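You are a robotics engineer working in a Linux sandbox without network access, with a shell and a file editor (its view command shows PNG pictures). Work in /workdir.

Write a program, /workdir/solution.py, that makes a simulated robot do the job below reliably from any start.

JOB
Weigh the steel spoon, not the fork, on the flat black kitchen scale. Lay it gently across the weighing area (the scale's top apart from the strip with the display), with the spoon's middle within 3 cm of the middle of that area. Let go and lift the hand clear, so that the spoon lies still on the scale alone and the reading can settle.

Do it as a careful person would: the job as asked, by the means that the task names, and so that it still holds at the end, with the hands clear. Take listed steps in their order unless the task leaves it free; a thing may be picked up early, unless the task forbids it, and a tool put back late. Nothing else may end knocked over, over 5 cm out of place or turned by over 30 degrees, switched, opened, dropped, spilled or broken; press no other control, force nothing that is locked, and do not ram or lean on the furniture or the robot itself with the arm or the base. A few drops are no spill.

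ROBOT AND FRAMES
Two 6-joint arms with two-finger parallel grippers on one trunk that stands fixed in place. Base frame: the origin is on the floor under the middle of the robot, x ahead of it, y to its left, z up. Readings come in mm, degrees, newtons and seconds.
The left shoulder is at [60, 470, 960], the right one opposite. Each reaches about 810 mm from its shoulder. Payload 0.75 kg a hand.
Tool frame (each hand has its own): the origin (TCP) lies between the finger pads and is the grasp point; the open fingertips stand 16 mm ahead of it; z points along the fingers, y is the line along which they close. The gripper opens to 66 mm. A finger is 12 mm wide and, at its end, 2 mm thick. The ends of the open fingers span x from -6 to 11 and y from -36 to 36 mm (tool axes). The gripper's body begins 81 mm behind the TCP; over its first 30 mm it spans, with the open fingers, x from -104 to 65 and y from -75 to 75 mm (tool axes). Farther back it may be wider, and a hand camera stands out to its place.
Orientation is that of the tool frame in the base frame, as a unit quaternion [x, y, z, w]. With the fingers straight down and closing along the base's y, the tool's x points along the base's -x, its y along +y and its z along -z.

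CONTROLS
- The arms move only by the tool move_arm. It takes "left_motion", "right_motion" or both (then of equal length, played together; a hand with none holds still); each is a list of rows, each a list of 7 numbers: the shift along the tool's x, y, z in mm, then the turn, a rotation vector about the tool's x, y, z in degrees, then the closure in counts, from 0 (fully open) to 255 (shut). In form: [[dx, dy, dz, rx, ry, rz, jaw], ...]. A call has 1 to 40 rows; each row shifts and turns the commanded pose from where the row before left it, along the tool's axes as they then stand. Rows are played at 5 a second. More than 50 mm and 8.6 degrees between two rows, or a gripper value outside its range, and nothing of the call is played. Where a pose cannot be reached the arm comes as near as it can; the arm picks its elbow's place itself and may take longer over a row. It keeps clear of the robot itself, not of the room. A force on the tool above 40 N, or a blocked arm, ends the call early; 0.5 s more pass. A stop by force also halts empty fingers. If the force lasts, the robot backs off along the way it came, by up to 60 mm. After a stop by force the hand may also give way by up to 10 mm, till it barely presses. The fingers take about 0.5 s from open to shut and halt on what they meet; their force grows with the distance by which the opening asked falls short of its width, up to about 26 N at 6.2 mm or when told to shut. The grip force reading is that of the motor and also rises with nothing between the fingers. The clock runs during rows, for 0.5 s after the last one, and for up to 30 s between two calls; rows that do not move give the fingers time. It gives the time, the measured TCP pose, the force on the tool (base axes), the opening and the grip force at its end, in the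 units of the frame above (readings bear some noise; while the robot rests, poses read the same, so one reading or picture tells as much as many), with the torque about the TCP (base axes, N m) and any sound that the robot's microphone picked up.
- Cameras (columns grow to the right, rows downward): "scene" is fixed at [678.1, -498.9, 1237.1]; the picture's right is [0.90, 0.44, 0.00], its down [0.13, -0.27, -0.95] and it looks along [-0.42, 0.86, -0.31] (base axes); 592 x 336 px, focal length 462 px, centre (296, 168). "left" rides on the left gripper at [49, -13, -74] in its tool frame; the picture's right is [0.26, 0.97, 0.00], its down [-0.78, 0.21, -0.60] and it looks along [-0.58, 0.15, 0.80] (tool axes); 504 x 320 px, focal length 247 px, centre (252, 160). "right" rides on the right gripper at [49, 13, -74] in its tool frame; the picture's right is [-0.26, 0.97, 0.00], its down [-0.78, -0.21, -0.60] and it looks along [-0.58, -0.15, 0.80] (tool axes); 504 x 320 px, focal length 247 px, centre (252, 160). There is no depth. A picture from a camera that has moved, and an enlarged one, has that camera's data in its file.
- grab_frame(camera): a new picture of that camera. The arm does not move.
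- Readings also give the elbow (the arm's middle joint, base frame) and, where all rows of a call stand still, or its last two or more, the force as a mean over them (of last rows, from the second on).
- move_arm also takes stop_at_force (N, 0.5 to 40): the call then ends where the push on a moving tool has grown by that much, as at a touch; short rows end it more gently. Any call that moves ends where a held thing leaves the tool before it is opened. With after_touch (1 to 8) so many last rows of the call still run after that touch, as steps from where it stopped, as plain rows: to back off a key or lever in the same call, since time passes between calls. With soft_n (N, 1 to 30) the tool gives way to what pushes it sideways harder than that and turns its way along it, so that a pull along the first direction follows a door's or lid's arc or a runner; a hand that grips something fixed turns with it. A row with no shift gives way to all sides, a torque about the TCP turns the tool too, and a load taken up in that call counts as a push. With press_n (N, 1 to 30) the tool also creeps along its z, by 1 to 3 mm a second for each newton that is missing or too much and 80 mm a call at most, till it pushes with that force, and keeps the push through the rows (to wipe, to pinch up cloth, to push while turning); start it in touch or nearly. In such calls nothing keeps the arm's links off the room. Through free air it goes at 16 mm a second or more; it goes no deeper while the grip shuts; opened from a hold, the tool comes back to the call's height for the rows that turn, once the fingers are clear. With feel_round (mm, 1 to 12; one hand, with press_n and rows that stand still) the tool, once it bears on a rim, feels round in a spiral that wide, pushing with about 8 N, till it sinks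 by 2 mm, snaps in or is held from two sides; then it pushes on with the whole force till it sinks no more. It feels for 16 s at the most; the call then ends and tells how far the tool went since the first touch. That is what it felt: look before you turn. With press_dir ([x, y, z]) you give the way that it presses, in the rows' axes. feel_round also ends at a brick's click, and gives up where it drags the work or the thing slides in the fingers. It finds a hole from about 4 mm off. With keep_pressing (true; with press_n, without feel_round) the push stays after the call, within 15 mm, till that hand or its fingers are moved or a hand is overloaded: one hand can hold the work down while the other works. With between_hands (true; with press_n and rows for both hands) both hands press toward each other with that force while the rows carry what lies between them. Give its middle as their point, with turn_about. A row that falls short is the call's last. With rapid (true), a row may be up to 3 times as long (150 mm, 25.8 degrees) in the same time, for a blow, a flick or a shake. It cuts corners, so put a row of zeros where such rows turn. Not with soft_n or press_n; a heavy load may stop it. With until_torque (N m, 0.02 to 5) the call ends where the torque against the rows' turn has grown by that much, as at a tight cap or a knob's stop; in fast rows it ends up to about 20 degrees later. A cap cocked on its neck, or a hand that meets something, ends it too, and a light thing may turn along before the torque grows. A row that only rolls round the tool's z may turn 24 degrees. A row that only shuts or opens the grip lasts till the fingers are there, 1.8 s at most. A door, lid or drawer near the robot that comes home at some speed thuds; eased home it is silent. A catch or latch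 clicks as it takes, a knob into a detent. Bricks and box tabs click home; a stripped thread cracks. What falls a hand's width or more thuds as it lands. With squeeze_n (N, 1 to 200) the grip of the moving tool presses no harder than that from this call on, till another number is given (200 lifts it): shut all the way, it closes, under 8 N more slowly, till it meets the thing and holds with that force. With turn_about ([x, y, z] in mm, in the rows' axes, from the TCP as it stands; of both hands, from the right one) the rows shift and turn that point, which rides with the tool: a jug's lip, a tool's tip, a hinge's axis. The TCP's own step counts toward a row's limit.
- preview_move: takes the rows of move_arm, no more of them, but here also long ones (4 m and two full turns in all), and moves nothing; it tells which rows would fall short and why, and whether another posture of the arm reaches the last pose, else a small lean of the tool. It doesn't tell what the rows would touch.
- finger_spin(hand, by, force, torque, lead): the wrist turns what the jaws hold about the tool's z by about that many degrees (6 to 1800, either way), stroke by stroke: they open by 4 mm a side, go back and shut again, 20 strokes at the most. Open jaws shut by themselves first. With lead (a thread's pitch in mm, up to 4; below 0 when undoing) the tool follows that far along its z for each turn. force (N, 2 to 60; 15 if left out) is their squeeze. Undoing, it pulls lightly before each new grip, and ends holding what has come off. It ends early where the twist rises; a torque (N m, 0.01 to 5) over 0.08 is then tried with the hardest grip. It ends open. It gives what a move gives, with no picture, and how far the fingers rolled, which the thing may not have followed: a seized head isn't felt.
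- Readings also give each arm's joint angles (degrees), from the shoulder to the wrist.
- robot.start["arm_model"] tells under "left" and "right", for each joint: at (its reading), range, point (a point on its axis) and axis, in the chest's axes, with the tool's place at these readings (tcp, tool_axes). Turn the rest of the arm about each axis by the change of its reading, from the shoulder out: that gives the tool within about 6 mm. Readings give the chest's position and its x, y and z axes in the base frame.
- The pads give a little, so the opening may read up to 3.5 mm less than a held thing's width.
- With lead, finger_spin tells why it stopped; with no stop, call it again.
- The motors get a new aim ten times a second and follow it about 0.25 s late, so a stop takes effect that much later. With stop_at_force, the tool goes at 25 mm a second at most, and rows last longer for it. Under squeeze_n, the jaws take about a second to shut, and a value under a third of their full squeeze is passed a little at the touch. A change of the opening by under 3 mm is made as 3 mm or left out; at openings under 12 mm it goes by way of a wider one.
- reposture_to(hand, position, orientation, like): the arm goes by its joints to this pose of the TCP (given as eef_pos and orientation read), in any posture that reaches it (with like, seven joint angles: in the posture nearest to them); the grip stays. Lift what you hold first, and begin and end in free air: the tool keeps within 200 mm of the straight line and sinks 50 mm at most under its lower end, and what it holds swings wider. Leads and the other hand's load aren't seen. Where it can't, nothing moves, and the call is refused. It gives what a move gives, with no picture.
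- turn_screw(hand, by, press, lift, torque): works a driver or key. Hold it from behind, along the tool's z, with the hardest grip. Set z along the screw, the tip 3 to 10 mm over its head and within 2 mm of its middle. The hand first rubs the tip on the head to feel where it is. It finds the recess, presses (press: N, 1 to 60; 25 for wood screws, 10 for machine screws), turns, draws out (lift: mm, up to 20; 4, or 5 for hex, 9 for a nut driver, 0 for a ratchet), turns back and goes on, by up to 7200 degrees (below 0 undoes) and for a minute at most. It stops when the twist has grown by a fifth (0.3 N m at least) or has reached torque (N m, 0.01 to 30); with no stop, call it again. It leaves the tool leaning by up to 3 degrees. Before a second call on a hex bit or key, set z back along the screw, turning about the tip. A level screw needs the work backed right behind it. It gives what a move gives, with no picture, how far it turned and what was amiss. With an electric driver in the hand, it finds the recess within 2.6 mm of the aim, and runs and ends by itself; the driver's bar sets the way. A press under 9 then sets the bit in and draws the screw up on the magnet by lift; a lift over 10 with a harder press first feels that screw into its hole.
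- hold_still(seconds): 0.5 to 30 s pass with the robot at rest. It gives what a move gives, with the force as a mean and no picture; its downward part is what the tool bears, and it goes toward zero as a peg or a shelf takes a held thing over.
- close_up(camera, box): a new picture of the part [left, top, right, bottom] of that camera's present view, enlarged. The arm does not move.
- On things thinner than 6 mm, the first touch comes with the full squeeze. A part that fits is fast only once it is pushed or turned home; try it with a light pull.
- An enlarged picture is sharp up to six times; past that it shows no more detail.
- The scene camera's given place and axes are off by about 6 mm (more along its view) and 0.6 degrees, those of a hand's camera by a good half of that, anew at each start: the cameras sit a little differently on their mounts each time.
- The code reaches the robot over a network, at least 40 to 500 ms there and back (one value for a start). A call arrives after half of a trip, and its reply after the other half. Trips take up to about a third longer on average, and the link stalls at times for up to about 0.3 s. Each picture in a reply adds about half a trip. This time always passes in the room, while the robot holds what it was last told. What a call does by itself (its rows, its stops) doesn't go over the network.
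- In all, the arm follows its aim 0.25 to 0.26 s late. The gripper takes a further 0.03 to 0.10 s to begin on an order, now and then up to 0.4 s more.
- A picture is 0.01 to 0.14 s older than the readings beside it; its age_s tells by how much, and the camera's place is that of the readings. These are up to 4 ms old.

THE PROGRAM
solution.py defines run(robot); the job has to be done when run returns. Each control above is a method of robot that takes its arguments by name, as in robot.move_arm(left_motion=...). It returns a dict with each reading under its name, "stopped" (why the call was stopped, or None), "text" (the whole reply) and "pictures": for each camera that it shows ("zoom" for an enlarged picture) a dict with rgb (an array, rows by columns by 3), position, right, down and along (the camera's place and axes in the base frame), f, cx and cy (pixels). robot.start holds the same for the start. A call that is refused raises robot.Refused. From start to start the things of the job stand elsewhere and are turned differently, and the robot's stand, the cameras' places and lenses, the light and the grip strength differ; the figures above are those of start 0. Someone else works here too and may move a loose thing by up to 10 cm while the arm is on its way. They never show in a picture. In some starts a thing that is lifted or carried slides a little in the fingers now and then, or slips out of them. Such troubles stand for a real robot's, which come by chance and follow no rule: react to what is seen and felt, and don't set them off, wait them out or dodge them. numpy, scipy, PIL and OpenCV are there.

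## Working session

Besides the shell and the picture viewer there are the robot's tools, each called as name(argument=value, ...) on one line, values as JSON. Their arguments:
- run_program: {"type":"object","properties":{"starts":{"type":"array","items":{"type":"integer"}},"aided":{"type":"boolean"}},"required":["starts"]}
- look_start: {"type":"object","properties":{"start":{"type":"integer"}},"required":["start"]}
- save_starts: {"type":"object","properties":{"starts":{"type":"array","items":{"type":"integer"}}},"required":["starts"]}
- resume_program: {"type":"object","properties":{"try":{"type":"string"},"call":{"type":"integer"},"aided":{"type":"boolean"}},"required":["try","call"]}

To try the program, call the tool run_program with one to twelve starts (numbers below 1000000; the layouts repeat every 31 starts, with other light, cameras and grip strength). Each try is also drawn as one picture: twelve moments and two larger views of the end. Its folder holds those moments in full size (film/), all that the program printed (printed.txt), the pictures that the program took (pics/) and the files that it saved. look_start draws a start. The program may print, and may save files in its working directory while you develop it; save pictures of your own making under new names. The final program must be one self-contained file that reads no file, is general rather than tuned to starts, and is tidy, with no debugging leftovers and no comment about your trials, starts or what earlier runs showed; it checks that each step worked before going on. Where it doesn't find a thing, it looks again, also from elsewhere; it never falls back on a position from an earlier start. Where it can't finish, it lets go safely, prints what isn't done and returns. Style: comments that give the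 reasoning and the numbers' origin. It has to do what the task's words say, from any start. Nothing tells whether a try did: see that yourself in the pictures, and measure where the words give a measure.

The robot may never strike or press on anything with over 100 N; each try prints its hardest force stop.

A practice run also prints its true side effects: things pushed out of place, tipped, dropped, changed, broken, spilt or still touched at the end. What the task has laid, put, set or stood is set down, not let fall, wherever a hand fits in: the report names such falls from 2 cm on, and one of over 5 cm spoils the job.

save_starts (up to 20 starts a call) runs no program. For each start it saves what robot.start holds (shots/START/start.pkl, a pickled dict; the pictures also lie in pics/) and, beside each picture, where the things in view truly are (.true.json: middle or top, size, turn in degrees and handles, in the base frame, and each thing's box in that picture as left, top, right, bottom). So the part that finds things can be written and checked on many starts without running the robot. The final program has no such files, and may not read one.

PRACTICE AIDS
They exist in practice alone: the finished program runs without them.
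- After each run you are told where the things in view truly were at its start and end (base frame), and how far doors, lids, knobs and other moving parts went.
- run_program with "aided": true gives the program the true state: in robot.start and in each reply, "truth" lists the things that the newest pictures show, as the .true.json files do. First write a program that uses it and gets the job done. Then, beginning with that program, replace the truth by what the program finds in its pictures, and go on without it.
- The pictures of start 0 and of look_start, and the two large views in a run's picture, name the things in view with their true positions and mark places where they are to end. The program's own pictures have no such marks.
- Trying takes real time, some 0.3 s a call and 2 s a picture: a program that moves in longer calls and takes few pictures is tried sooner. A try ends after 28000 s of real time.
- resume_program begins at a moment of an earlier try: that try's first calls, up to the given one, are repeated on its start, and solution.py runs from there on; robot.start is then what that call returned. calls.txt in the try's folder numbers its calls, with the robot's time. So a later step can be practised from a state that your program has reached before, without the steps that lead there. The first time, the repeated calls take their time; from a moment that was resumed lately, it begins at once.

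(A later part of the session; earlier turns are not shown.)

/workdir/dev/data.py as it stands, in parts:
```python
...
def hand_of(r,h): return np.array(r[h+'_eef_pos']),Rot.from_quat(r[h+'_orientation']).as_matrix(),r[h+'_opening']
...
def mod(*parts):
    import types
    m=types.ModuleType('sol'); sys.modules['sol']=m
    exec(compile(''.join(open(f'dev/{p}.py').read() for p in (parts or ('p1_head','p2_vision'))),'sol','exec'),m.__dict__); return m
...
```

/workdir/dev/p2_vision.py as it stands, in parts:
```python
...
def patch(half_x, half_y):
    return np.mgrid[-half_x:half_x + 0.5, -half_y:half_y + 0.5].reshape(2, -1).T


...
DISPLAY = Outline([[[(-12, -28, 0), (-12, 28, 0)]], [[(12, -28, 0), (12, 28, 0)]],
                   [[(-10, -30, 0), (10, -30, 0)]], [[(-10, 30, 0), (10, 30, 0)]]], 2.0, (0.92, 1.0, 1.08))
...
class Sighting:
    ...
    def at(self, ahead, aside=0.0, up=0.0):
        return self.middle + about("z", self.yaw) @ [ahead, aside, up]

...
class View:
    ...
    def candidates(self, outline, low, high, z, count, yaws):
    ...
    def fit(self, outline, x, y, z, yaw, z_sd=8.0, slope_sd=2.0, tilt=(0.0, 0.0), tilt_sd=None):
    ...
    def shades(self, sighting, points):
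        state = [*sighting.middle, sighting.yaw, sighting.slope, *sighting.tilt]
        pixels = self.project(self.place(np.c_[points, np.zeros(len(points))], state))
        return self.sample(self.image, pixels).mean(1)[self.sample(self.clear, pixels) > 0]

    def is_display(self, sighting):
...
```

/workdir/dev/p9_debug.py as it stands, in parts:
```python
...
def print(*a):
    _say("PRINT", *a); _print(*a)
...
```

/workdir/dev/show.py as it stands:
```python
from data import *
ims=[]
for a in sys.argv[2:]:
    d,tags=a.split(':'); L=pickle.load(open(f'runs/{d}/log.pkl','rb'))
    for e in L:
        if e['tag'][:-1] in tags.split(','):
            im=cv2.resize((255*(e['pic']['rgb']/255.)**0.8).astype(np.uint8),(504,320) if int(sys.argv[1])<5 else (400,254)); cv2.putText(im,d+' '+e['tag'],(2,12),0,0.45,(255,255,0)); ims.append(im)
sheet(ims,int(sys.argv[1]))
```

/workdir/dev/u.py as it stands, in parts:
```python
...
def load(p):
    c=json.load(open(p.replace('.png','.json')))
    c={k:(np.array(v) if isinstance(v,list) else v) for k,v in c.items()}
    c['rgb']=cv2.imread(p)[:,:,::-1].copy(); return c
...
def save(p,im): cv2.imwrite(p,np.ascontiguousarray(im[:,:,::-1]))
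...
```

```bash
cd /workdir; cat > dev/lag.py <<'E'
from u import *
import sys
def fk(model,q):
    P=np.array(model['point']);A=np.array(model['axis']);at=np.array(model['at'])
    R=np.eye(3);t=np.zeros(3);pts=[];axs=[]
    for i in range(7):
        a=R@A[i];p=R@P[i]+t;pts.append(p);axs.append(a)
        Ri=Rot.from_rotvec(a*np.radians(q[i]-at[i])).as_matrix()
        R=Ri@R;t=Ri@(t-p)+p
    tcp=R@np.array(model['tcp'])+t;ax=R@np.array(model['tool_axes']).T
    J=np.array([np.r_[np.cross(a,tcp-p),a] for a,p in zip(axs,pts)]).T
    return tcp+[0,0,960],ax,J
def ik(model,q,p,ax):
    q=q.copy()
    for _ in range(30):
        t,a,J=fk(model,q); e=np.r_[p-t,Rot.from_matrix(ax@a.T).as_rotvec()]
        q+=np.degrees(np.linalg.pinv(J)@e)*0.6
    return q
if __name__=='__main__':
  for d in sys.argv[1:]:
    model,st,log,pics=pickle.load(open(f'runs/{d}/x.pkl','rb'))
    cmd={h:(np.array(st[h+'_eef_pos']),Rot.from_quat(st[h+'_orientation']).as_matrix()) for h in('left','right')}
    qc={h:np.array(st[h+'_joint angles']) for h in cmd};qm=dict(qc)
    for name,k,r in log:
        if name!='move_arm':continue
        h='left' if 'left_motion' in k else 'right'; p,a=cmd[h]
        for row in k[h+'_motion']: p=p+a@row[:3]; a=a@Rot.from_rotvec(row[3:6],degrees=True).as_matrix()
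        cmd[h]=p,a; q=np.array(r[h+'_joint angles']); t,ax,J=fk(model[h],q); m=np.array(r[h+'_eef_pos'])
        c=ik(model[h],q,p+(t-m),a)
        I=[0,1,3,4,5,6]
        print(h[0],'P' if 'press_n' in k else ' ','m',m.round(0),'cmd-m',(p-m).round(1),'fkerr',(t-m).round(1),'dq',(q-qm[h])[I].round(1),'lag',(c-q)[I].round(1),[x for x in r if 'reach' in x])
        qm[h]=q
E
python3 dev/lag.py 008_start3 | cut -c1-200
```

```text
r   m [ 330. -412. 1125.] cmd-m [-0.4  2.1  1.6] fkerr [ 0.1  0.  -0.4] dq [-52.4 -61.   78.3   1.1 -17.9 -64.5] lag [ 1.2 -0.1 -0.2 -1.1  0.1  0.8] []
l   m [ 334.  409. 1124.] cmd-m [-3.8  0.8  3. ] fkerr [0.1 0.3 0.1] dq [-14.3 -13.    3.6   0.2   9.2 -26.8] lag [ 0.1 -0.8  0.2 -0.2  0.4  0.1] []
l   m [ 459.  -52. 1009.] cmd-m [-2.7 -2.5 -0.8] fkerr [-0.4 -0.4  0.6] dq [ 34.5  64.6 -67.1  20.1 -26.1 -44.2] lag [ 0.2 -0.1  0.4  0.5 -0.4 -0.3] []
l   m [ 452.  -34. 1000.] cmd-m [-0.1  1.4 25.4] fkerr [0.4 0.1 0.1] dq [-1.2 -6.4 13.5  2.1 -3.9 -3.7] lag [-0.3 -2.  -0.4  0.7  0.1 -0.2] []
l   m [425. -59. 998.] cmd-m [-2.9  1.3 24.7] fkerr [0.4 0.3 0.5] dq [ 3.9 -2.1  4.6 -1.2 -5.6  2. ] lag [ 0.  -2.9  1.5  0.5 -1.1  0. ] []
l   m [ 452.  -38. 1033.] cmd-m [1.5 0.8 2.4] fkerr [-0.5 -0.4  0.2] dq [-3.5 -0.2 -5.5  1.3  4.3 -1.5] lag [-0.2 -0.3  0.2  0.4 -0.3 -0.1] []
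l   m [ 481.   42. 1008.] cmd-m [0.2 1.4 0. ] fkerr [-0.3 -0.4  0.5] dq [-4.6  0.  -0.4 -9.8 13.  -1.1] lag [-0.1  0.2 -0.4  0.   0.6 -0.1] []
l   m [ 485.   46. 1002.] cmd-m [ 1.8  0.5 -2.1] fkerr [-0.4 -0.2 -0.9] dq [-0.6  1.  -0.6  0.   0.7 -1. ] lag [-0.1  0.5 -0.5 -0.1  0.2 -0.1] []
l   m [472.  59. 964.] cmd-m [-0.5  1.6 19.7] fkerr [0.4 0.3 0.1] dq [-0.1 -4.6 15.1  0.  -8.  -1.9] lag [-0.1 -2.4  1.   0.2 -0.6 -0.2] []
l   m [ 486.   46. 1019.] cmd-m [-0.7 -1.2 -1.6] fkerr [-0.6 -0.2  0.3] dq [  0.1   3.1 -15.4  -0.2   7.6   2. ] lag [ 0.1 -0.3  0.9  0.2 -0.8  0. ] []
l   m [ 480.   43. 1008.] cmd-m [-1.  -1.2 -5.7] fkerr [-0.  -0.3  0.3] dq [ 0.6  0.2  1.5 -0.1 -0.4  0.5] lag [ 0.1  0.4  0.4  0.2 -0.2  0. ] []
l   m [458.  45. 971.] cmd-m [-1.3  0.2 20.6] fkerr [-0.1  0.1 -0.1] dq [ 1.5 -3.4 12.6 -0.4 -5.9  0.4] lag [-0.  -2.5  0.8  0.4 -0.7 -0.4] []
l   m [ 478.   50. 1024.] cmd-m [1.9 0.6 0.4] fkerr [-0.  -0.3 -0.1] dq [-2.  -0.2 -8.9  0.9  4.3 -1.5] lag [-0.2  0.3 -0.5  0.2  0.2 -0.1] []
l   m [ 478.   44. 1008.] cmd-m [-1.2 -1.4 -1.8] fkerr [ 0.1  0.  -0.1] dq [ 0.5  3.3 -3.1 -0.4  1.7  1.1] lag [ 0.2  0.   0.3  0.  -0.2  0.2] []
l   m [ 480.   38. 1002.] cmd-m [-0.9 -1.8 -1.2] fkerr [-0.4 -0.3  0.4] dq [ 0.4  1.9 -2.6 -0.1  0.7  0.7] lag [ 0.2  0.5 -0.7 -0.1  0.4  0.3] []
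l   m [480.  40. 995.] cmd-m [1.8 2.2 8.2] fkerr [ 0.5  0.4 -0.2] dq [-0.2  0.3  0.7 -0.2  0.1 -0.3] lag [-0.3 -0.7 -0.1  0.1  0.1 -0.2] []
l   m [ 483.   47. 1017.] cmd-m [1.9 1.6 5.1] fkerr [-0.1 -0.3  0.1] dq [-0.6 -0.2 -3.7  0.   3.1  0. ] lag [-0.3 -0.8  0.6  0.2 -0.7 -0.3] []
l   m [ 486.   43. 1006.] cmd-m [-2.   0.1  3.4] fkerr [-0.  -0.1  0.3] dq [ 0.1  0.1  1.9  0.  -2.6 -0.2] lag [ 0.  -1.   1.3  0.3 -0.7 -0.2] []
l   m [462.  41. 990.] cmd-m [-2.5  0.3 20.1] fkerr [-0.4 -0.3 -0.1] dq [ 1.8 -4.2 10.5 -0.2 -4.3  0.7] lag [ 0.1 -2.4  0.9  0.3 -0.7 -0.2] []
l   m [ 500.  276. 1007.] cmd-m [-2.6  5.1 14.4] fkerr [-0.3 -0.1 -0.1] dq [-19.5 -15.   20.2 -10.9   9.  -18.4] lag [-0.4 -2.2  0.7 -0.2 -0.  -0.5] []
l   m [470. 291. 995.] cmd-m [-1.   0.4 12.3] fkerr [ 0.1 -0.2  0.4] dq [ 0.1 -6.4 12.  -1.  -4.8  0.1] lag [ 0.2 -1.7  0.2 -0.4 -0.3  0. ] []
l   m [ 493.  294. 1046.] cmd-m [ 2.3 -0.1 -1.4] fkerr [-0.2  0.2  0.2] dq [ -1.4   2.3 -13.1  -0.1   8.4  -1.4] lag [ 0.1  0.7 -0.8 -0.5  0.4 -0.2] []
l   m [ 502.  279. 1006.] cmd-m [ 0.9 -1.3 -5.3] fkerr [ 0.1  0.1 -0.4] dq [ 1.4  4.7  0.3 -0.4 -3.   1.4] lag [ 0.1  0.6 -0.  -0.1 -0.3 -0.1] []
l   m [ 501.  278. 1006.] cmd-m [-0.5 -1.1 -3.9] fkerr [ 0.2  0.2 -0.3] dq [0.  0.  0.  0.4 0.2 0. ] lag [ 0.2  0.3  0.2 -0.2 -0.1 -0. ] []
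l   m [ 499.  280. 1000.] cmd-m [-0.2  1.7  3.2] fkerr [-0.1  0.2  0.5] dq [-0.1  0.   1.   0.  -0.2 -0.1] lag [-0.1 -0.7  0.4 -0.3 -0.3 -0.3] []
l   m [494. 284. 988.] cmd-m [-0.4  2.  13.5] fkerr [-0.1  0.1 -0.4] dq [-0.1 -1.   4.  -0.2 -2.8 -0.1] lag [-0.2 -1.7  0.  -0.1  0.  -0.4] []
l   m [504. 293. 999.] cmd-m [0.3 1.1 9.7] fkerr [ 0.1 -0.   0.5] dq [-1.6 -0.1 -2.   0.2  0.5 -1.7] lag [-0.1 -0.9 -0.4 -0.2  0.2 -0.2] []
l   m [505. 298. 999.] cmd-m [0.7 3.1 9.3] fkerr [ 0.1 -0.1  0.4] dq [-0.6  0.  -0.1  0.   0.6 -0.6] lag [-0.3 -1.  -0.1 -0.2  0.  -0.4] []
l   m [478. 295. 987.] cmd-m [-1.7 -0.3 11.9] fkerr [ 0.1 -0.3 -0.4] dq [ 1.7 -4.4  9.4 -0.1 -4.4  1.7] lag [ 0.2 -1.9  0.6 -0.3 -0.6  0.3] []
l   m [ 495.  282. 1020.] cmd-m [ 1.3 -0.7 -1.3] fkerr [0.2 0.1 0. ] dq [ 0.6  2.3 -9.9 -0.1  5.1  0.7] lag [ 0.1  0.4 -0.4 -0.2  0.1  0. ] []
l   m [ 502.  279. 1000.] cmd-m [ 2.  -0.9 -1.4] fkerr [0.1 0.4 0. ] dq [ 0.   3.1 -1.2  0.1  0.   0. ] lag [ 0.1  0.6 -0.7 -0.2  0.2  0. ] []
l   m [484. 280. 970.] cmd-m [-1.6 -0.4 12.8] fkerr [ 0.  -0.2  0.3] dq [ 0.8 -1.5  8.1  0.  -4.7  0.8] lag [ 0.2 -1.9  0.5 -0.1 -0.3  0.1] []
l   m [ 478.  307. 1006.] cmd-m [-2.4  2.6 11.8] fkerr [0.2 0.3 0. ] dq [-2.9 -5.9  2.2  0.1  1.3 -3.1] lag [-0.2 -1.7  0.3  0.   0.1 -0.1] []
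l   m [ 500.  280. 1019.] cmd-m [ 1.3 -0.7 -1.5] fkerr [-0.   0.4  0.1] dq [  2.    5.5 -10.9   0.    4.    2.1] lag [ 0.1  0.8 -1.  -0.1  0.8  0.2] []
l   m [529.  17. 993.] cmd-m [ 1.3 -3.7 -0.5] fkerr [ 0.1  0.2 -0.7] dq [ 17.5  19.2 -21.1  12.  -28.   44.8] lag [ 0.1  0.6 -0.7  0.2 -0.5  0.3] []
l   m [532.  10. 946.] cmd-m [-2.1 -0.8 -5.4] fkerr [0.2 0.4 0.5] dq [  0.2   0.8   8.    1.9 -10.3  -2.2] lag [ 0.1 -0.   1.1  0.5 -0.9 -0.5] []
l P m [532.  10. 942.] cmd-m [-2.1 -0.6 -1.3] fkerr [-0.5 -0.5 -0.4] dq [ 0.1  0.2  0.6  0.2 -0.8 -0.3] lag [ 0.1 -0.2  0.5  0.2 -0.3 -0.1] []
l   m [530.  10. 983.] cmd-m [-0.5 -1.1 11. ] fkerr [-0.2 -0.4 -0.6] dq [ 0.  -0.1 -8.1 -1.4  8.9  2.5] lag [ 0.1 -0.5 -0.8  0.   0.5  0.2] []
l   m [528.  12. 982.] cmd-m [-1.   0.2 24.2] fkerr [-0.3 -0.2 -0.5] dq [ 0.   0.  -0.2 -0.3  1.1  0.1] lag [ 0.1 -1.8 -0.6 -0.1  0.5  0.2] []
l   m [529.  13. 938.] cmd-m [-0.8 -0.1 26.4] fkerr [-0.1 -0.2 -0.5] dq [ 0.   0.   8.6  1.1 -9.  -2.4] lag [ 0.  -2.6  0.7  0.3 -0.5 -0.3] []
l P m [531.  12. 922.] cmd-m [-2.9  0.7 42.5] fkerr [-0.2 -0.5  0.2] dq [ 0.  -0.2  4.1  1.1 -5.8 -1.9] lag [ 0.  -2.4 -3.6 -0.8  5.5  1.7] []
l   m [529.  13. 969.] cmd-m [-1.5 -0.  69.5] fkerr [-0.3 -0.2  0.6] dq [ 0.  -0.4 -9.  -2.2 11.2  3.4] lag [ -0.   -1.  -10.5  -0.6   8.9   2.1] []
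l   m [ 402.  478. 1001.] cmd-m [-2.3  3.  46.5] fkerr [0.4 0.1 0.1] dq [-44.  -45.4  56.2  -9.7  20.5  19. ] lag [-0.1 -2.  -6.7 -0.7  8.1  0.4] []
l   m [400. 482. 953.] cmd-m [-1.7  2.2 35.4] fkerr [ 0.2 -0.3 -0.2] dq [ 0.9  2.   7.2 -2.5 -9.6  1.9] lag [ 0.1 -1.9 -4.9 -0.9  7.4  0.4] []
l P m [400. 481. 950.] cmd-m [-2.2  2.3 38.5] fkerr [-0.3 -0.2 -0.3] dq [ 0.   0.3  0.3  0.  -0.5  0. ] lag [ 0.1 -2.3 -5.  -0.9  7.9  0.4] []
l   m [399. 482. 982.] cmd-m [-0.2  1.5 53.9] fkerr [-0.1 -0.4 -0.3] dq [ 0.  -0.9 -5.3  0.   8.2  0. ] lag [ 0.3 -2.8 -7.3 -0.9  8.6  0.4] []
l   m [400. 480. 998.] cmd-m [-0.4  1.1 53.1] fkerr [ 0.1 -0.4  0.1] dq [ 0.4 -1.  -2.1 -0.3  2.4  0.1] lag [ 0.3 -2.3 -7.6 -0.8  8.5  0.4] []
l   m [402. 480. 956.] cmd-m [-0.8  2.4 39. ] fkerr [0.2 0.1 0.2] dq [  0.1   1.2   6.9  -0.1 -10.3   0. ] lag [-0.  -1.8 -5.6 -0.6  8.1  0.4] []
l P m [402. 480. 943.] cmd-m [-1.5  2.3 52.2] fkerr [ 0.1 -0.   0.2] dq [ 0.   1.1  1.4  0.  -2.4  0. ] lag [-0.  -3.  -7.  -0.6 10.5  0.4] []
l   m [401. 480. 981.] cmd-m [ 0.6  1.5 68.5] fkerr [ 0.3 -0.2  0.2] dq [ 0.  -1.4 -6.   0.   9.4  0.1] lag [  0.1  -2.8 -10.   -0.6  11.4   0.3] []
l   m [ 401.  480. 1007.] cmd-m [-0.4  1.1 68.7] fkerr [ 0.  -0.3  0.5] dq [ 0.  -1.1 -3.9  0.   5.   0. ] lag [  0.2  -1.9 -11.   -0.6  11.5   0.3] []
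l   m [ 329.  409. 1130.] cmd-m [-1.9  0.5 62.7] fkerr [-0.  -0.  -0.3] dq [ 14.7 -12.1 -10.9  -0.4  22.9   2.4] lag [  0.3   2.8 -15.3  -0.5  11.3  -0.1] []
r   m [ 463.   53. 1001.] cmd-m [-2.   3.2 -6.8] fkerr [ 0.1  0.1 -0.5] dq [ 35.2  67.8 -70.9  19.3 -25.  -43.2] lag [ 0.3  1.8 -2.3 -0.1  1.1  0. ] []
r   m [455.  49. 974.] cmd-m [-2.3  1.9 18.3] fkerr [-0.2  0.2 -0.3] dq [ 0.  -4.3 13.2  1.6 -6.3 -3.4] lag [ 0.3 -1.3 -0.5 -0.   0.1 -0.1] []
r   m [ 440.   57. 1013.] cmd-m [-1.1  0.2 17.8] fkerr [-0.3  0.2  0. ] dq [ 1.6 -2.8 -1.7 -0.7  1.4  2.5] lag [ 0.2 -1.2 -0.7 -0.4  0.1  0.2] []
r   m [ 456.   45. 1012.] cmd-m [-1.6 -1.2 16.2] fkerr [ 0.4 -0.   0.5] dq [-2.  -0.1  0.5  0.9 -0.2 -2. ] lag [ 0.1 -1.4 -0.2 -0.5  0.3  0.2] []
r   m [ 480.  -41. 1005.] cmd-m [-2.1 -2.8 17.1] fkerr [-0.1 -0.1  0. ] dq [-4.6 -3.   2.2 -9.7 12.7 -1.4] lag [ 0.1 -2.2  0.8 -0.4 -0.1 -0.3] []
r   m [ 475.  -46. 1006.] cmd-m [-2.2 -0.5 16.4] fkerr [-0.3 -0.   0.1] dq [ 0.  -2.8  4.8  0.  -1.9 -1. ] lag [ 0.3 -1.6 -0.1 -0.6  0.2  0.2] []
r   m [ 478.  -43. 1008.] cmd-m [-0.5  2.   1.7] fkerr [-0.1  0.2  0.3] dq [ 0.   0.  -0.1  0.  -1.2 -0.2] lag [ 0.4  0.3 -0.8 -0.7  0.3  0.4] []
r   m [494. -53. 990.] cmd-m [ 1.7  0.7 -5. ] fkerr [-0.4 -0.2 -0.3] dq [-1.8  2.1 -0.4  0.3 -0.6 -1.8] lag [ 0.1  0.8 -0.6 -0.4  0.1  0. ] []
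r   m [ 502. -278.  992.] cmd-m [-0.3 -1.  12.1] fkerr [ 0.2  0.2 -0.1] dq [-16.5 -16.2  25.1 -12.2   8.6 -15.5] lag [ 0.4 -0.9 -0.8 -1.1  0.8  0.4] []
r   m [ 496. -274. 1005.] cmd-m [ 0.6  2.3 16.1] fkerr [ 0.1 -0.1  0.2] dq [ 1.  -1.1 -0.8 -0.8  1.9  1. ] lag [ 0.7 -1.2 -1.1 -1.   0.3  0.6] []
r   m [ 496. -276. 1000.] cmd-m [-1.1 -0.5 10.9] fkerr [-0.6  0.1 -0.1] dq [-0.2 -1.8  4.   0.1 -4.1 -0.2] lag [ 0.4 -1.4  0.1 -1.  -0.   0.5] []
r   m [ 498. -284. 1019.] cmd-m [1.3 0.3 8.8] fkerr [ 0.2 -0.1  0.4] dq [-1.   0.  -3.8 -0.1  3.9 -0.9] lag [ 0.4 -0.2 -1.4 -0.9  0.8  0.3] []
r   m [ 481. -281.  991.] cmd-m [-0.9  1.  11.1] fkerr [ 0.2  0.2 -0.3] dq [ 1.3 -2.2  8.9  0.  -5.7  1.3] lag [ 0.6 -1.1 -0.4 -0.9  0.3  0.6] []
r   m [ 504. -278. 1023.] cmd-m [3.6 0.7 0. ] fkerr [ 0.1 -0.3 -0.2] dq [ -0.9   3.3 -11.3   0.    6.2  -0.9] lag [ 0.2  1.  -1.6 -0.7  0.8  0.1] []
r   m [ 337. -410. 1126.] cmd-m [-3.8  1.7  2.8] fkerr [ 0.1  0.1 -0.2] dq [-11.4 -37.5  28.9   0.6  10.4  65.9] lag [ 1.3 -0.7  0.1 -1.2  0.3  1.3] []
```

```bash
cd /workdir; cat > dev/lag2.py <<'E'
from lag import *
for d in sys.argv[1:]:
    model,st,log,pics=pickle.load(open(f'runs/{d}/x.pkl','rb'))
    cmd={h:(np.array(st[h+'_eef_pos']),Rot.from_quat(st[h+'_orientation']).as_matrix()) for h in('left','right')}
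    qm={h:np.array(st[h+'_joint angles']) for h in cmd}; D={h:[] for h in cmd}; bad=set()
    for name,k,r in log:
        if name!='move_arm':continue
        h='left' if 'left_motion' in k else 'right'; p,a=cmd[h]
        if 'press_n' in k: bad.add(h)
        if h in bad: continue
        for row in k[h+'_motion']: p=p+a@row[:3]; a=a@Rot.from_rotvec(row[3:6],degrees=True).as_matrix()
        cmd[h]=p,a; q=np.array(r[h+'_joint angles']); t,ax,J=fk(model[h],q); m=np.array(r[h+'_eef_pos'])
        sh=np.array([60,470 if h=='left' else -470,960]); rad=np.linalg.norm((m-sh)[:2])
        D[h].append((rad,(q-qm[h])[1],(q-qm[h])[3],(p-m)[2])); qm[h]=q
    for h in D:
        A=np.array(D[h]); 
        for lo,hi in((400,520),(520,700)):
            B=A[(A[:,0]>lo)&(A[:,0]<hi)]
            print(d,h,lo,'up',np.sort(B[B[:,1]<-0.5,3]).round(0),'down',np.sort(B[B[:,1]>0.5,3]).round(0))
E
cd dev; sed -i 's#runs/{d}#/workdir/runs/{d}#' lag2.py; python3 lag2.py 008_start3 008_start4 008_start21
```

```text
008_start3 left 400 up [12. 12. 12. 13. 13. 14.] down [-5. -2. -1. -1. -1.]
008_start3 left 520 up [20. 20. 21. 25. 25.] down [-5. -2. -2. -2. -1. -1. -0.]
008_start3 right 400 up [11. 11. 12. 16.] down [0.]
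008_start3 right 520 up [16. 17. 18. 18.] down [-7. -5.]
008_start4 left 400 up [10. 11. 11. 11. 12.] down [-7. -3. -3. -2. -2.]
008_start4 left 520 up [20. 21. 21. 23. 24.] down [-5. -5. -4. -3. -1. -1.  0.  3.]
008_start4 right 400 up [11. 11. 11. 11.] down [-1.]
008_start4 right 520 up [15. 16. 18. 19. 20.] down [0.]
008_start21 left 400 up [11. 12. 13. 13. 14. 15.] down [-2. -1. -0. -0.  1.]
008_start21 left 520 up [19. 19. 19. 22. 23.] down [-4. -3. -2. -2. -2. -1. -1.]
008_start21 right 400 up [13. 14. 15. 19.] down [-2.]
008_start21 right 520 up [19. 19. 23. 27.] down [-3. -3.]
```

```bash
cd /workdir; python3 dev/show.py 4 007_start0:2,54,119,174,223,65,68,77 007_start21:170,231,307,193
```

```text
(no output)
```

View /workdir/dev/m.png

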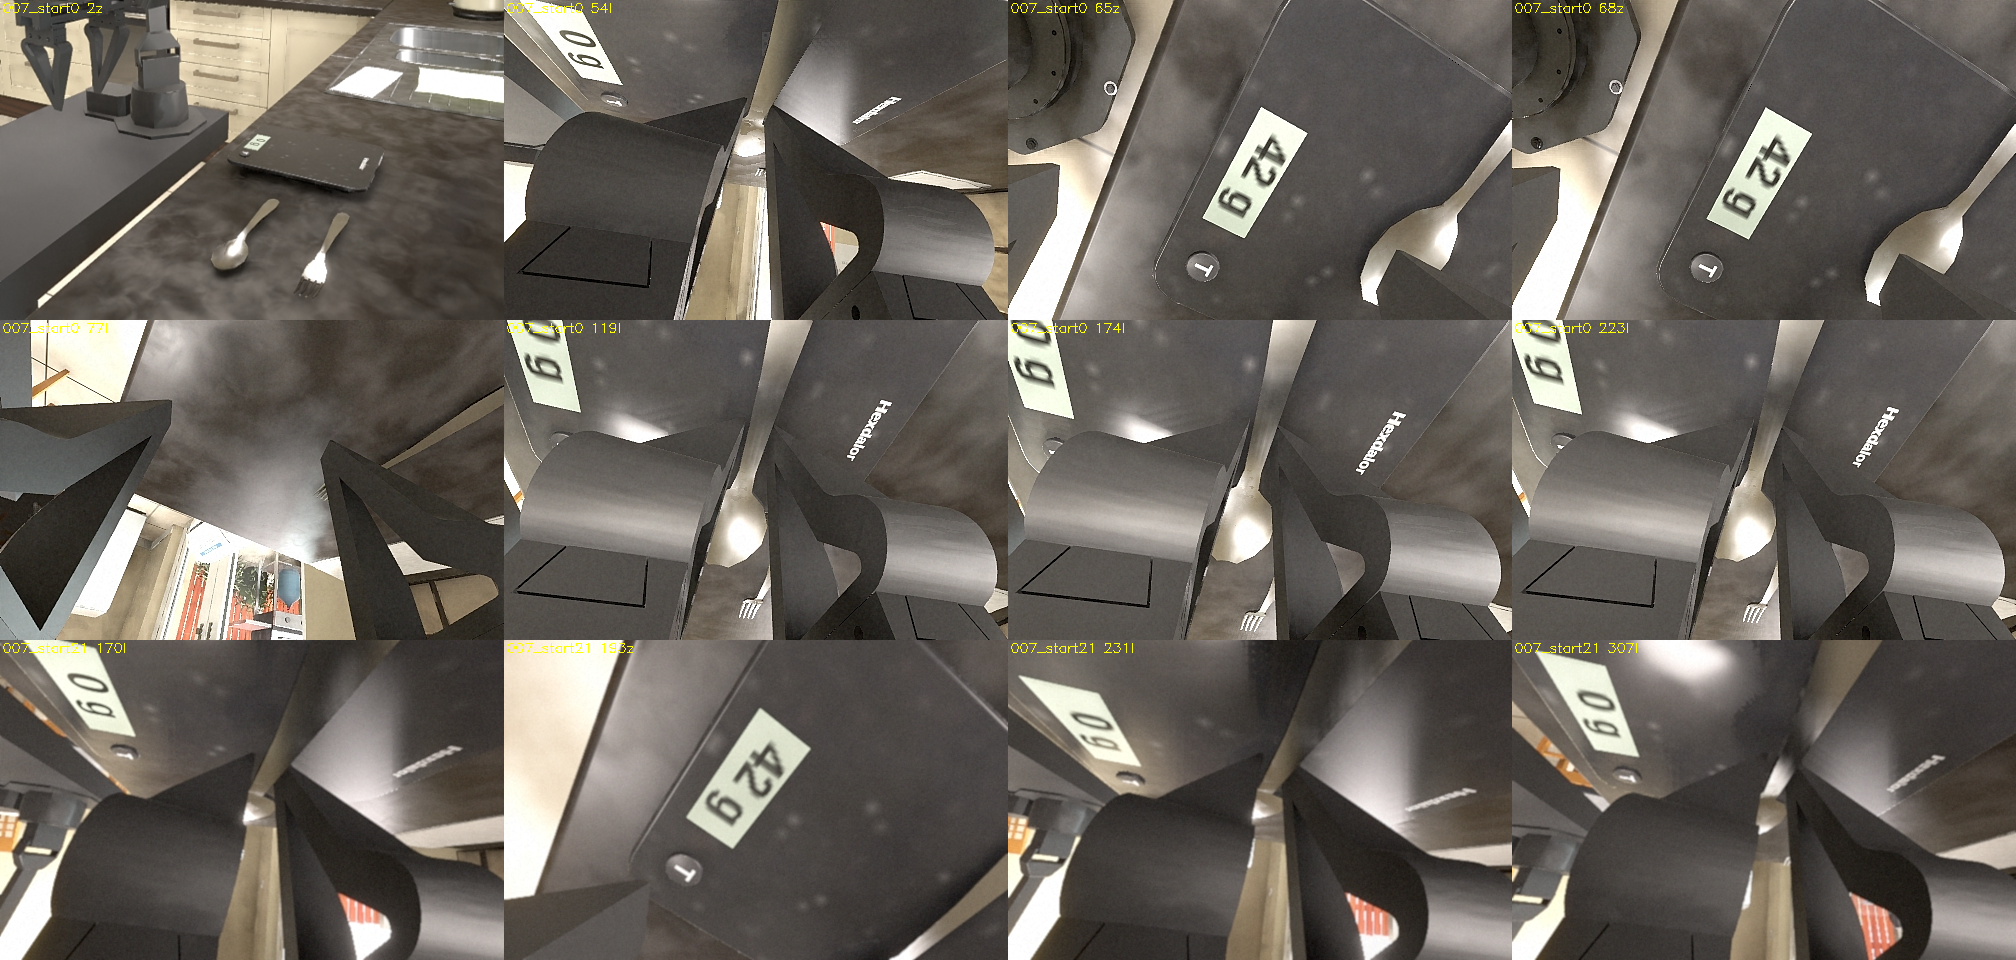

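```bash
cd /workdir; cat > dev/t5.py <<'E'
from data import *
m=mod()
def get(run,tag):
    for e in pickle.load(open(f'runs/{run}/log.pkl','rb')):
        if e['tag'][:-1]==str(tag): return e['pic'],(hand_of(e['r'],e['h']) if e['h']!='scene' else None)
if __name__=='__main__':
  for run,tags,c in (('007_start0',(2,54,119,174,65,68),(386,265,915)),('007_start21',(2,170,231,307,193),(438,112,922))):
    for t in tags:
        pic,hand=get(run,t); v=m.View(pic,hand); c=np.array(c,float)
        print(run,t,'grain',v.grain)
        for x,y,yaw in v.candidates(m.DISPLAY,c[:2]-45,c[:2]+45,c[2],3,np.arange(-12,13,6.)):
            s=v.fit(m.DISPLAY,x,y,c[2],yaw)
            rim=m.DISPLAY.points[:,:2]
            i,o,f=v.shades(s,rim*[.85,.93]),v.shades(s,rim*[1.3,1.12]),v.shades(s,m.patch(8,24))
            print('   ',x,y,yaw,'->',s.middle,round(s.yaw),s.tilt,s.support,s.seen,round(s.detail,2),v.is_display(s), len(i) and len(o) and len(f) and np.round([np.percentile(i,20),np.percentile(o,70),np.mean(f<.85*np.median(i))],2))
E
python3 dev/t5.py
```

```text
007_start0 2 grain 0.14016854763031006
    381.0 288.0 0.0 -> [394.1  255.21 919.48] -1 [0.49 0.33] [1. 1. 1. 1.] [1. 1. 1. 1.] 0.26 True [14.46  8.83  0.17]
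    379.0 300.0 0.0 -> [393.45 256.59 919.2 ] -2 [0.47 0.31] [1. 1. 1. 1.] [1. 1. 1. 1.] 0.26 True [14.49  8.83  0.18]
    383.0 276.0 0.0 -> [390.01 251.46 918.5 ] -1 [0.27 0.3 ] [0.82 0.82 0.6  0.9 ] [1. 1. 1. 1.] 0.27 True [9.3  8.78 0.3 ]
007_start0 54 grain 0.14662136137485504
    385.0 280.0 0.0 -> [378.26 272.45 912.25] 1 [ 0.98 -1.41] [1.   0.96 1.   0.  ] [0.89 1.   1.   0.  ] 1.01 True [16.06 10.49  0.21]
    385.0 264.0 0.0 -> [379.71 255.28 913.68] 3 [-0.92 -2.29] [0.68 0.64 0.8  0.7 ] [1. 1. 1. 1.] 0.82 False [ 9.51 10.83  0.47]
    385.0 294.0 0.0 -> [378.42 288.53 913.14] 1 [ 0.69 -1.59] [1.   0.95 0.9  0.  ] [0.61 0.75 1.   0.  ] 1.23 False [11.87 12.53  0.23]
007_start0 119 grain 0.13177049160003662
    387.0 268.0 0.0 -> [383.47 267.41 913.84] 1 [ 0.81 -1.32] [1. 1. 1. 0.] [0.64 0.75 1.   0.  ] 1.71 True [15.19  8.96  0.31]
    389.0 252.0 0.0 -> [383.13 248.73 911.41] 1 [ 1.07 -0.91] [0.74 0.75 0.75 0.5 ] [0.96 1.   0.8  0.2 ] 1.51 False [8.99 9.22 0.43]
    387.0 282.0 0.0 -> [383.03 283.69 913.77] 1 [ 0.78 -1.33] [1.  1.  0.7 0. ] [0.36 0.46 1.   0.  ] 1.92 False [12.15 14.62  0.36]
007_start0 174 grain 0.128321573138237
    389.0 268.0 0.0 -> [382.81 267.28 913.87] 1 [ 0.83 -1.42] [1. 1. 1. 0.] [0.32 0.75 1.   0.  ] 1.76 True [15.64  9.44  0.33]
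    387.0 252.0 0.0 -> [382.03 248.02 911.37] 1 [ 1.24 -1.09] [0.61 0.81 0.83 0.5 ] [0.64 0.93 0.6  0.4 ] 1.53 False [9.69 9.86 0.44]
    383.0 240.0 -6.0 -> [399.82 250.07 924.65] 0 [-0.6   4.75] [0.9  0.83 0.   0.86] [0.36 0.64 0.   0.7 ] 1.84 False [10.04  9.13  0.63]
007_start0 65 grain 0.13729701936244965
    389.0 274.0 0.0 -> [385.47 266.35 913.64] 0 [ 2.47 -1.02] [1. 1. 1. 1.] [1. 1. 1. 1.] 2.04 True [15.02  8.45  0.38]
    389.0 258.0 0.0 -> [390.09 261.03 915.2 ] 0 [-0.74  0.72] [0.75 0.75 0.7  0.7 ] [1. 1. 1. 1.] 1.95 False [7.89 8.43 0.47]
    387.0 240.0 0.0 -> [391.03 251.58 916.46] -2 [-2.23  1.37] [0.5 0.5 0.6 0.5] [1. 1. 1. 1.] 1.87 False [7.8  8.28 0.41]
007_start0 68 grain 0.1374518871307373
    389.0 274.0 0.0 -> [385.73 266.85 913.27] 0 [ 2.36 -0.87] [1. 1. 1. 1.] [1. 1. 1. 1.] 2.04 True [14.65  8.28  0.38]
    389.0 258.0 0.0 -> [388.65 261.1  915.08] 0 [-0.65  0.31] [0.79 0.79 0.8  0.7 ] [1. 1. 1. 1.] 1.96 False [7.67 8.27 0.47]
    387.0 240.0 0.0 -> [390.98 253.74 916.25] -1 [-2.8   1.37] [0.5 0.5 0.7 0.5] [1. 1. 1. 1.] 1.89 False [7.58 8.11 0.38]
007_start21 2 grain 0.13144737482070923
    433.0 79.0 0.0 -> [433.95  76.19 922.24] -1 [0.03 0.02] [1. 1. 1. 1.] [1. 1. 1. 1.] 0.18 True [14.23  8.79  0.21]
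    431.0 91.0 0.0 -> [433.12  78.18 922.15] -1 [0.01 0.02] [1. 1. 1. 1.] [1. 1. 1. 1.] 0.18 True [14.45  8.81  0.21]
    435.0 67.0 0.0 -> [421.25  88.64 921.05] -1 [-0.31 -0.01] [0.93 0.89 0.7  1.  ] [1. 1. 1. 1.] 0.18 True [10.63  9.01  0.33]
007_start21 170 grain 0.12899434566497803
    443.0 115.0 -6.0 -> [440.26 110.54 920.08] -3 [ 1.25 -0.27] [1. 1. 1. 1.] [0.93 1.   1.   0.2 ] 1.12 True [15.56  9.74  0.19]
    443.0 101.0 0.0 -> [439.98  96.16 920.88] -3 [ 0.13 -0.6 ] [0.75 0.74 0.62 0.7 ] [1.   0.96 0.8  1.  ] 0.93 False [ 9.87 10.53  0.38]
    443.0 129.0 0.0 -> [441.49 130.15 921.49] -3 [ 0.17 -0.86] [1.  1.  0.9 0. ] [0.61 0.75 1.   0.  ] 1.5 True [14.85 10.07  0.18]
007_start21 231 grain 0.1262226551771164
    445.0 117.0 0.0 -> [440.78 111.71 920.31] -2 [ 0.34 -0.76] [1.   0.95 0.   1.  ] [0.96 0.71 0.   1.  ] 0.93 True [15.46 10.13  0.24]
    445.0 133.0 0.0 -> [442.02 131.07 921.27] -2 [ 0.18 -1.12] [0.95 0.75 0.8  0.  ] [0.75 1.   1.   0.  ] 1.25 True [11.18 10.27  0.4 ]
    445.0 103.0 0.0 -> [440.39  97.28 920.99] -2 [ 0.43 -1.01] [1.  1.  0.  0.7] [0.68 0.43 0.   1.  ] 0.75 True [15.07 11.29  0.27]
007_start21 307 grain 0.13419216871261597
    443.0 115.0 0.0 -> [440.58 109.61 920.57] -3 [ 0.96 -0.57] [1. 1. 1. 1.] [1.   0.96 0.7  1.  ] 1.21 True [15.43  9.51  0.23]
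    445.0 127.0 0.0 -> [441.8  128.21 922.13] -3 [ 0.32 -1.1 ] [1.   0.84 0.9  0.  ] [0.75 0.89 1.   0.  ] 1.52 True [11.39 10.13  0.32]
    443.0 101.0 0.0 -> [440.29  95.39 921.81] -3 [ 0.57 -0.89] [0.92 1.   0.   0.6 ] [0.86 0.68 0.   1.  ] 1.02 True [11.72 10.21  0.26]
007_start21 193 grain 0.09699360281229019
    445.0 115.0 -6.0 -> [441.34 112.01 924.43] -3 [ 1.12 -1.05] [1. 1. 1. 1.] [1. 1. 1. 1.] 2.16 True [14.58  8.11  0.37]
    445.0 99.0 0.0 -> [444.77 103.21 923.45] -3 [-0.72  0.36] [0.75 0.79 0.6  0.6 ] [1. 1. 1. 1.] 2.05 False [7.93 8.43 0.45]
    433.0 117.0 0.0 -> [433.38 115.13 917.04] 0 [-0.53 -0.23] [1.   0.29 0.7  0.5 ] [1. 1. 1. 1.] 2.19 False [ 8.5  10.5   0.39]
```

```bash
cd /workdir; cat > dev/t6.py <<'E'
from data import *
ims=[]
for d in ('008_start3','008_start21'):
    model,st,log,pics=pickle.load(open(f'runs/{d}/x.pkl','rb'))
    print([(round(p['f']),p['cx'],p['cy'],p['rgb'].shape) for p in pics[:6]])
    big=np.vstack([np.hstack([p['rgb'] for p in pics[4*i:4*i+4]]) for i in range(4)])
    ims.append(cv2.resize(big,None,fx=.42,fy=.42,interpolation=cv2.INTER_AREA))
save('dev/m.png',np.hstack(ims))
E
python3 dev/t6.py
```

```text
[(1846, 1184.0, 672.0, (336, 592, 3)), (1846, 592.0, 672.0, (336, 592, 3)), (1846, 0.0, 672.0, (336, 592, 3)), (1846, -592.0, 672.0, (336, 592, 3)), (1846, 1184.0, 336.0, (336, 592, 3)), (1846, 592.0, 336.0, (336, 592, 3))]
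[(1846, 1184.0, 672.0, (336, 592, 3)), (1846, 592.0, 672.0, (336, 592, 3)), (1846, 0.0, 672.0, (336, 592, 3)), (1846, -592.0, 672.0, (336, 592, 3)), (1846, 1184.0, 336.0, (336, 592, 3)), (1846, 592.0, 336.0, (336, 592, 3))]
```

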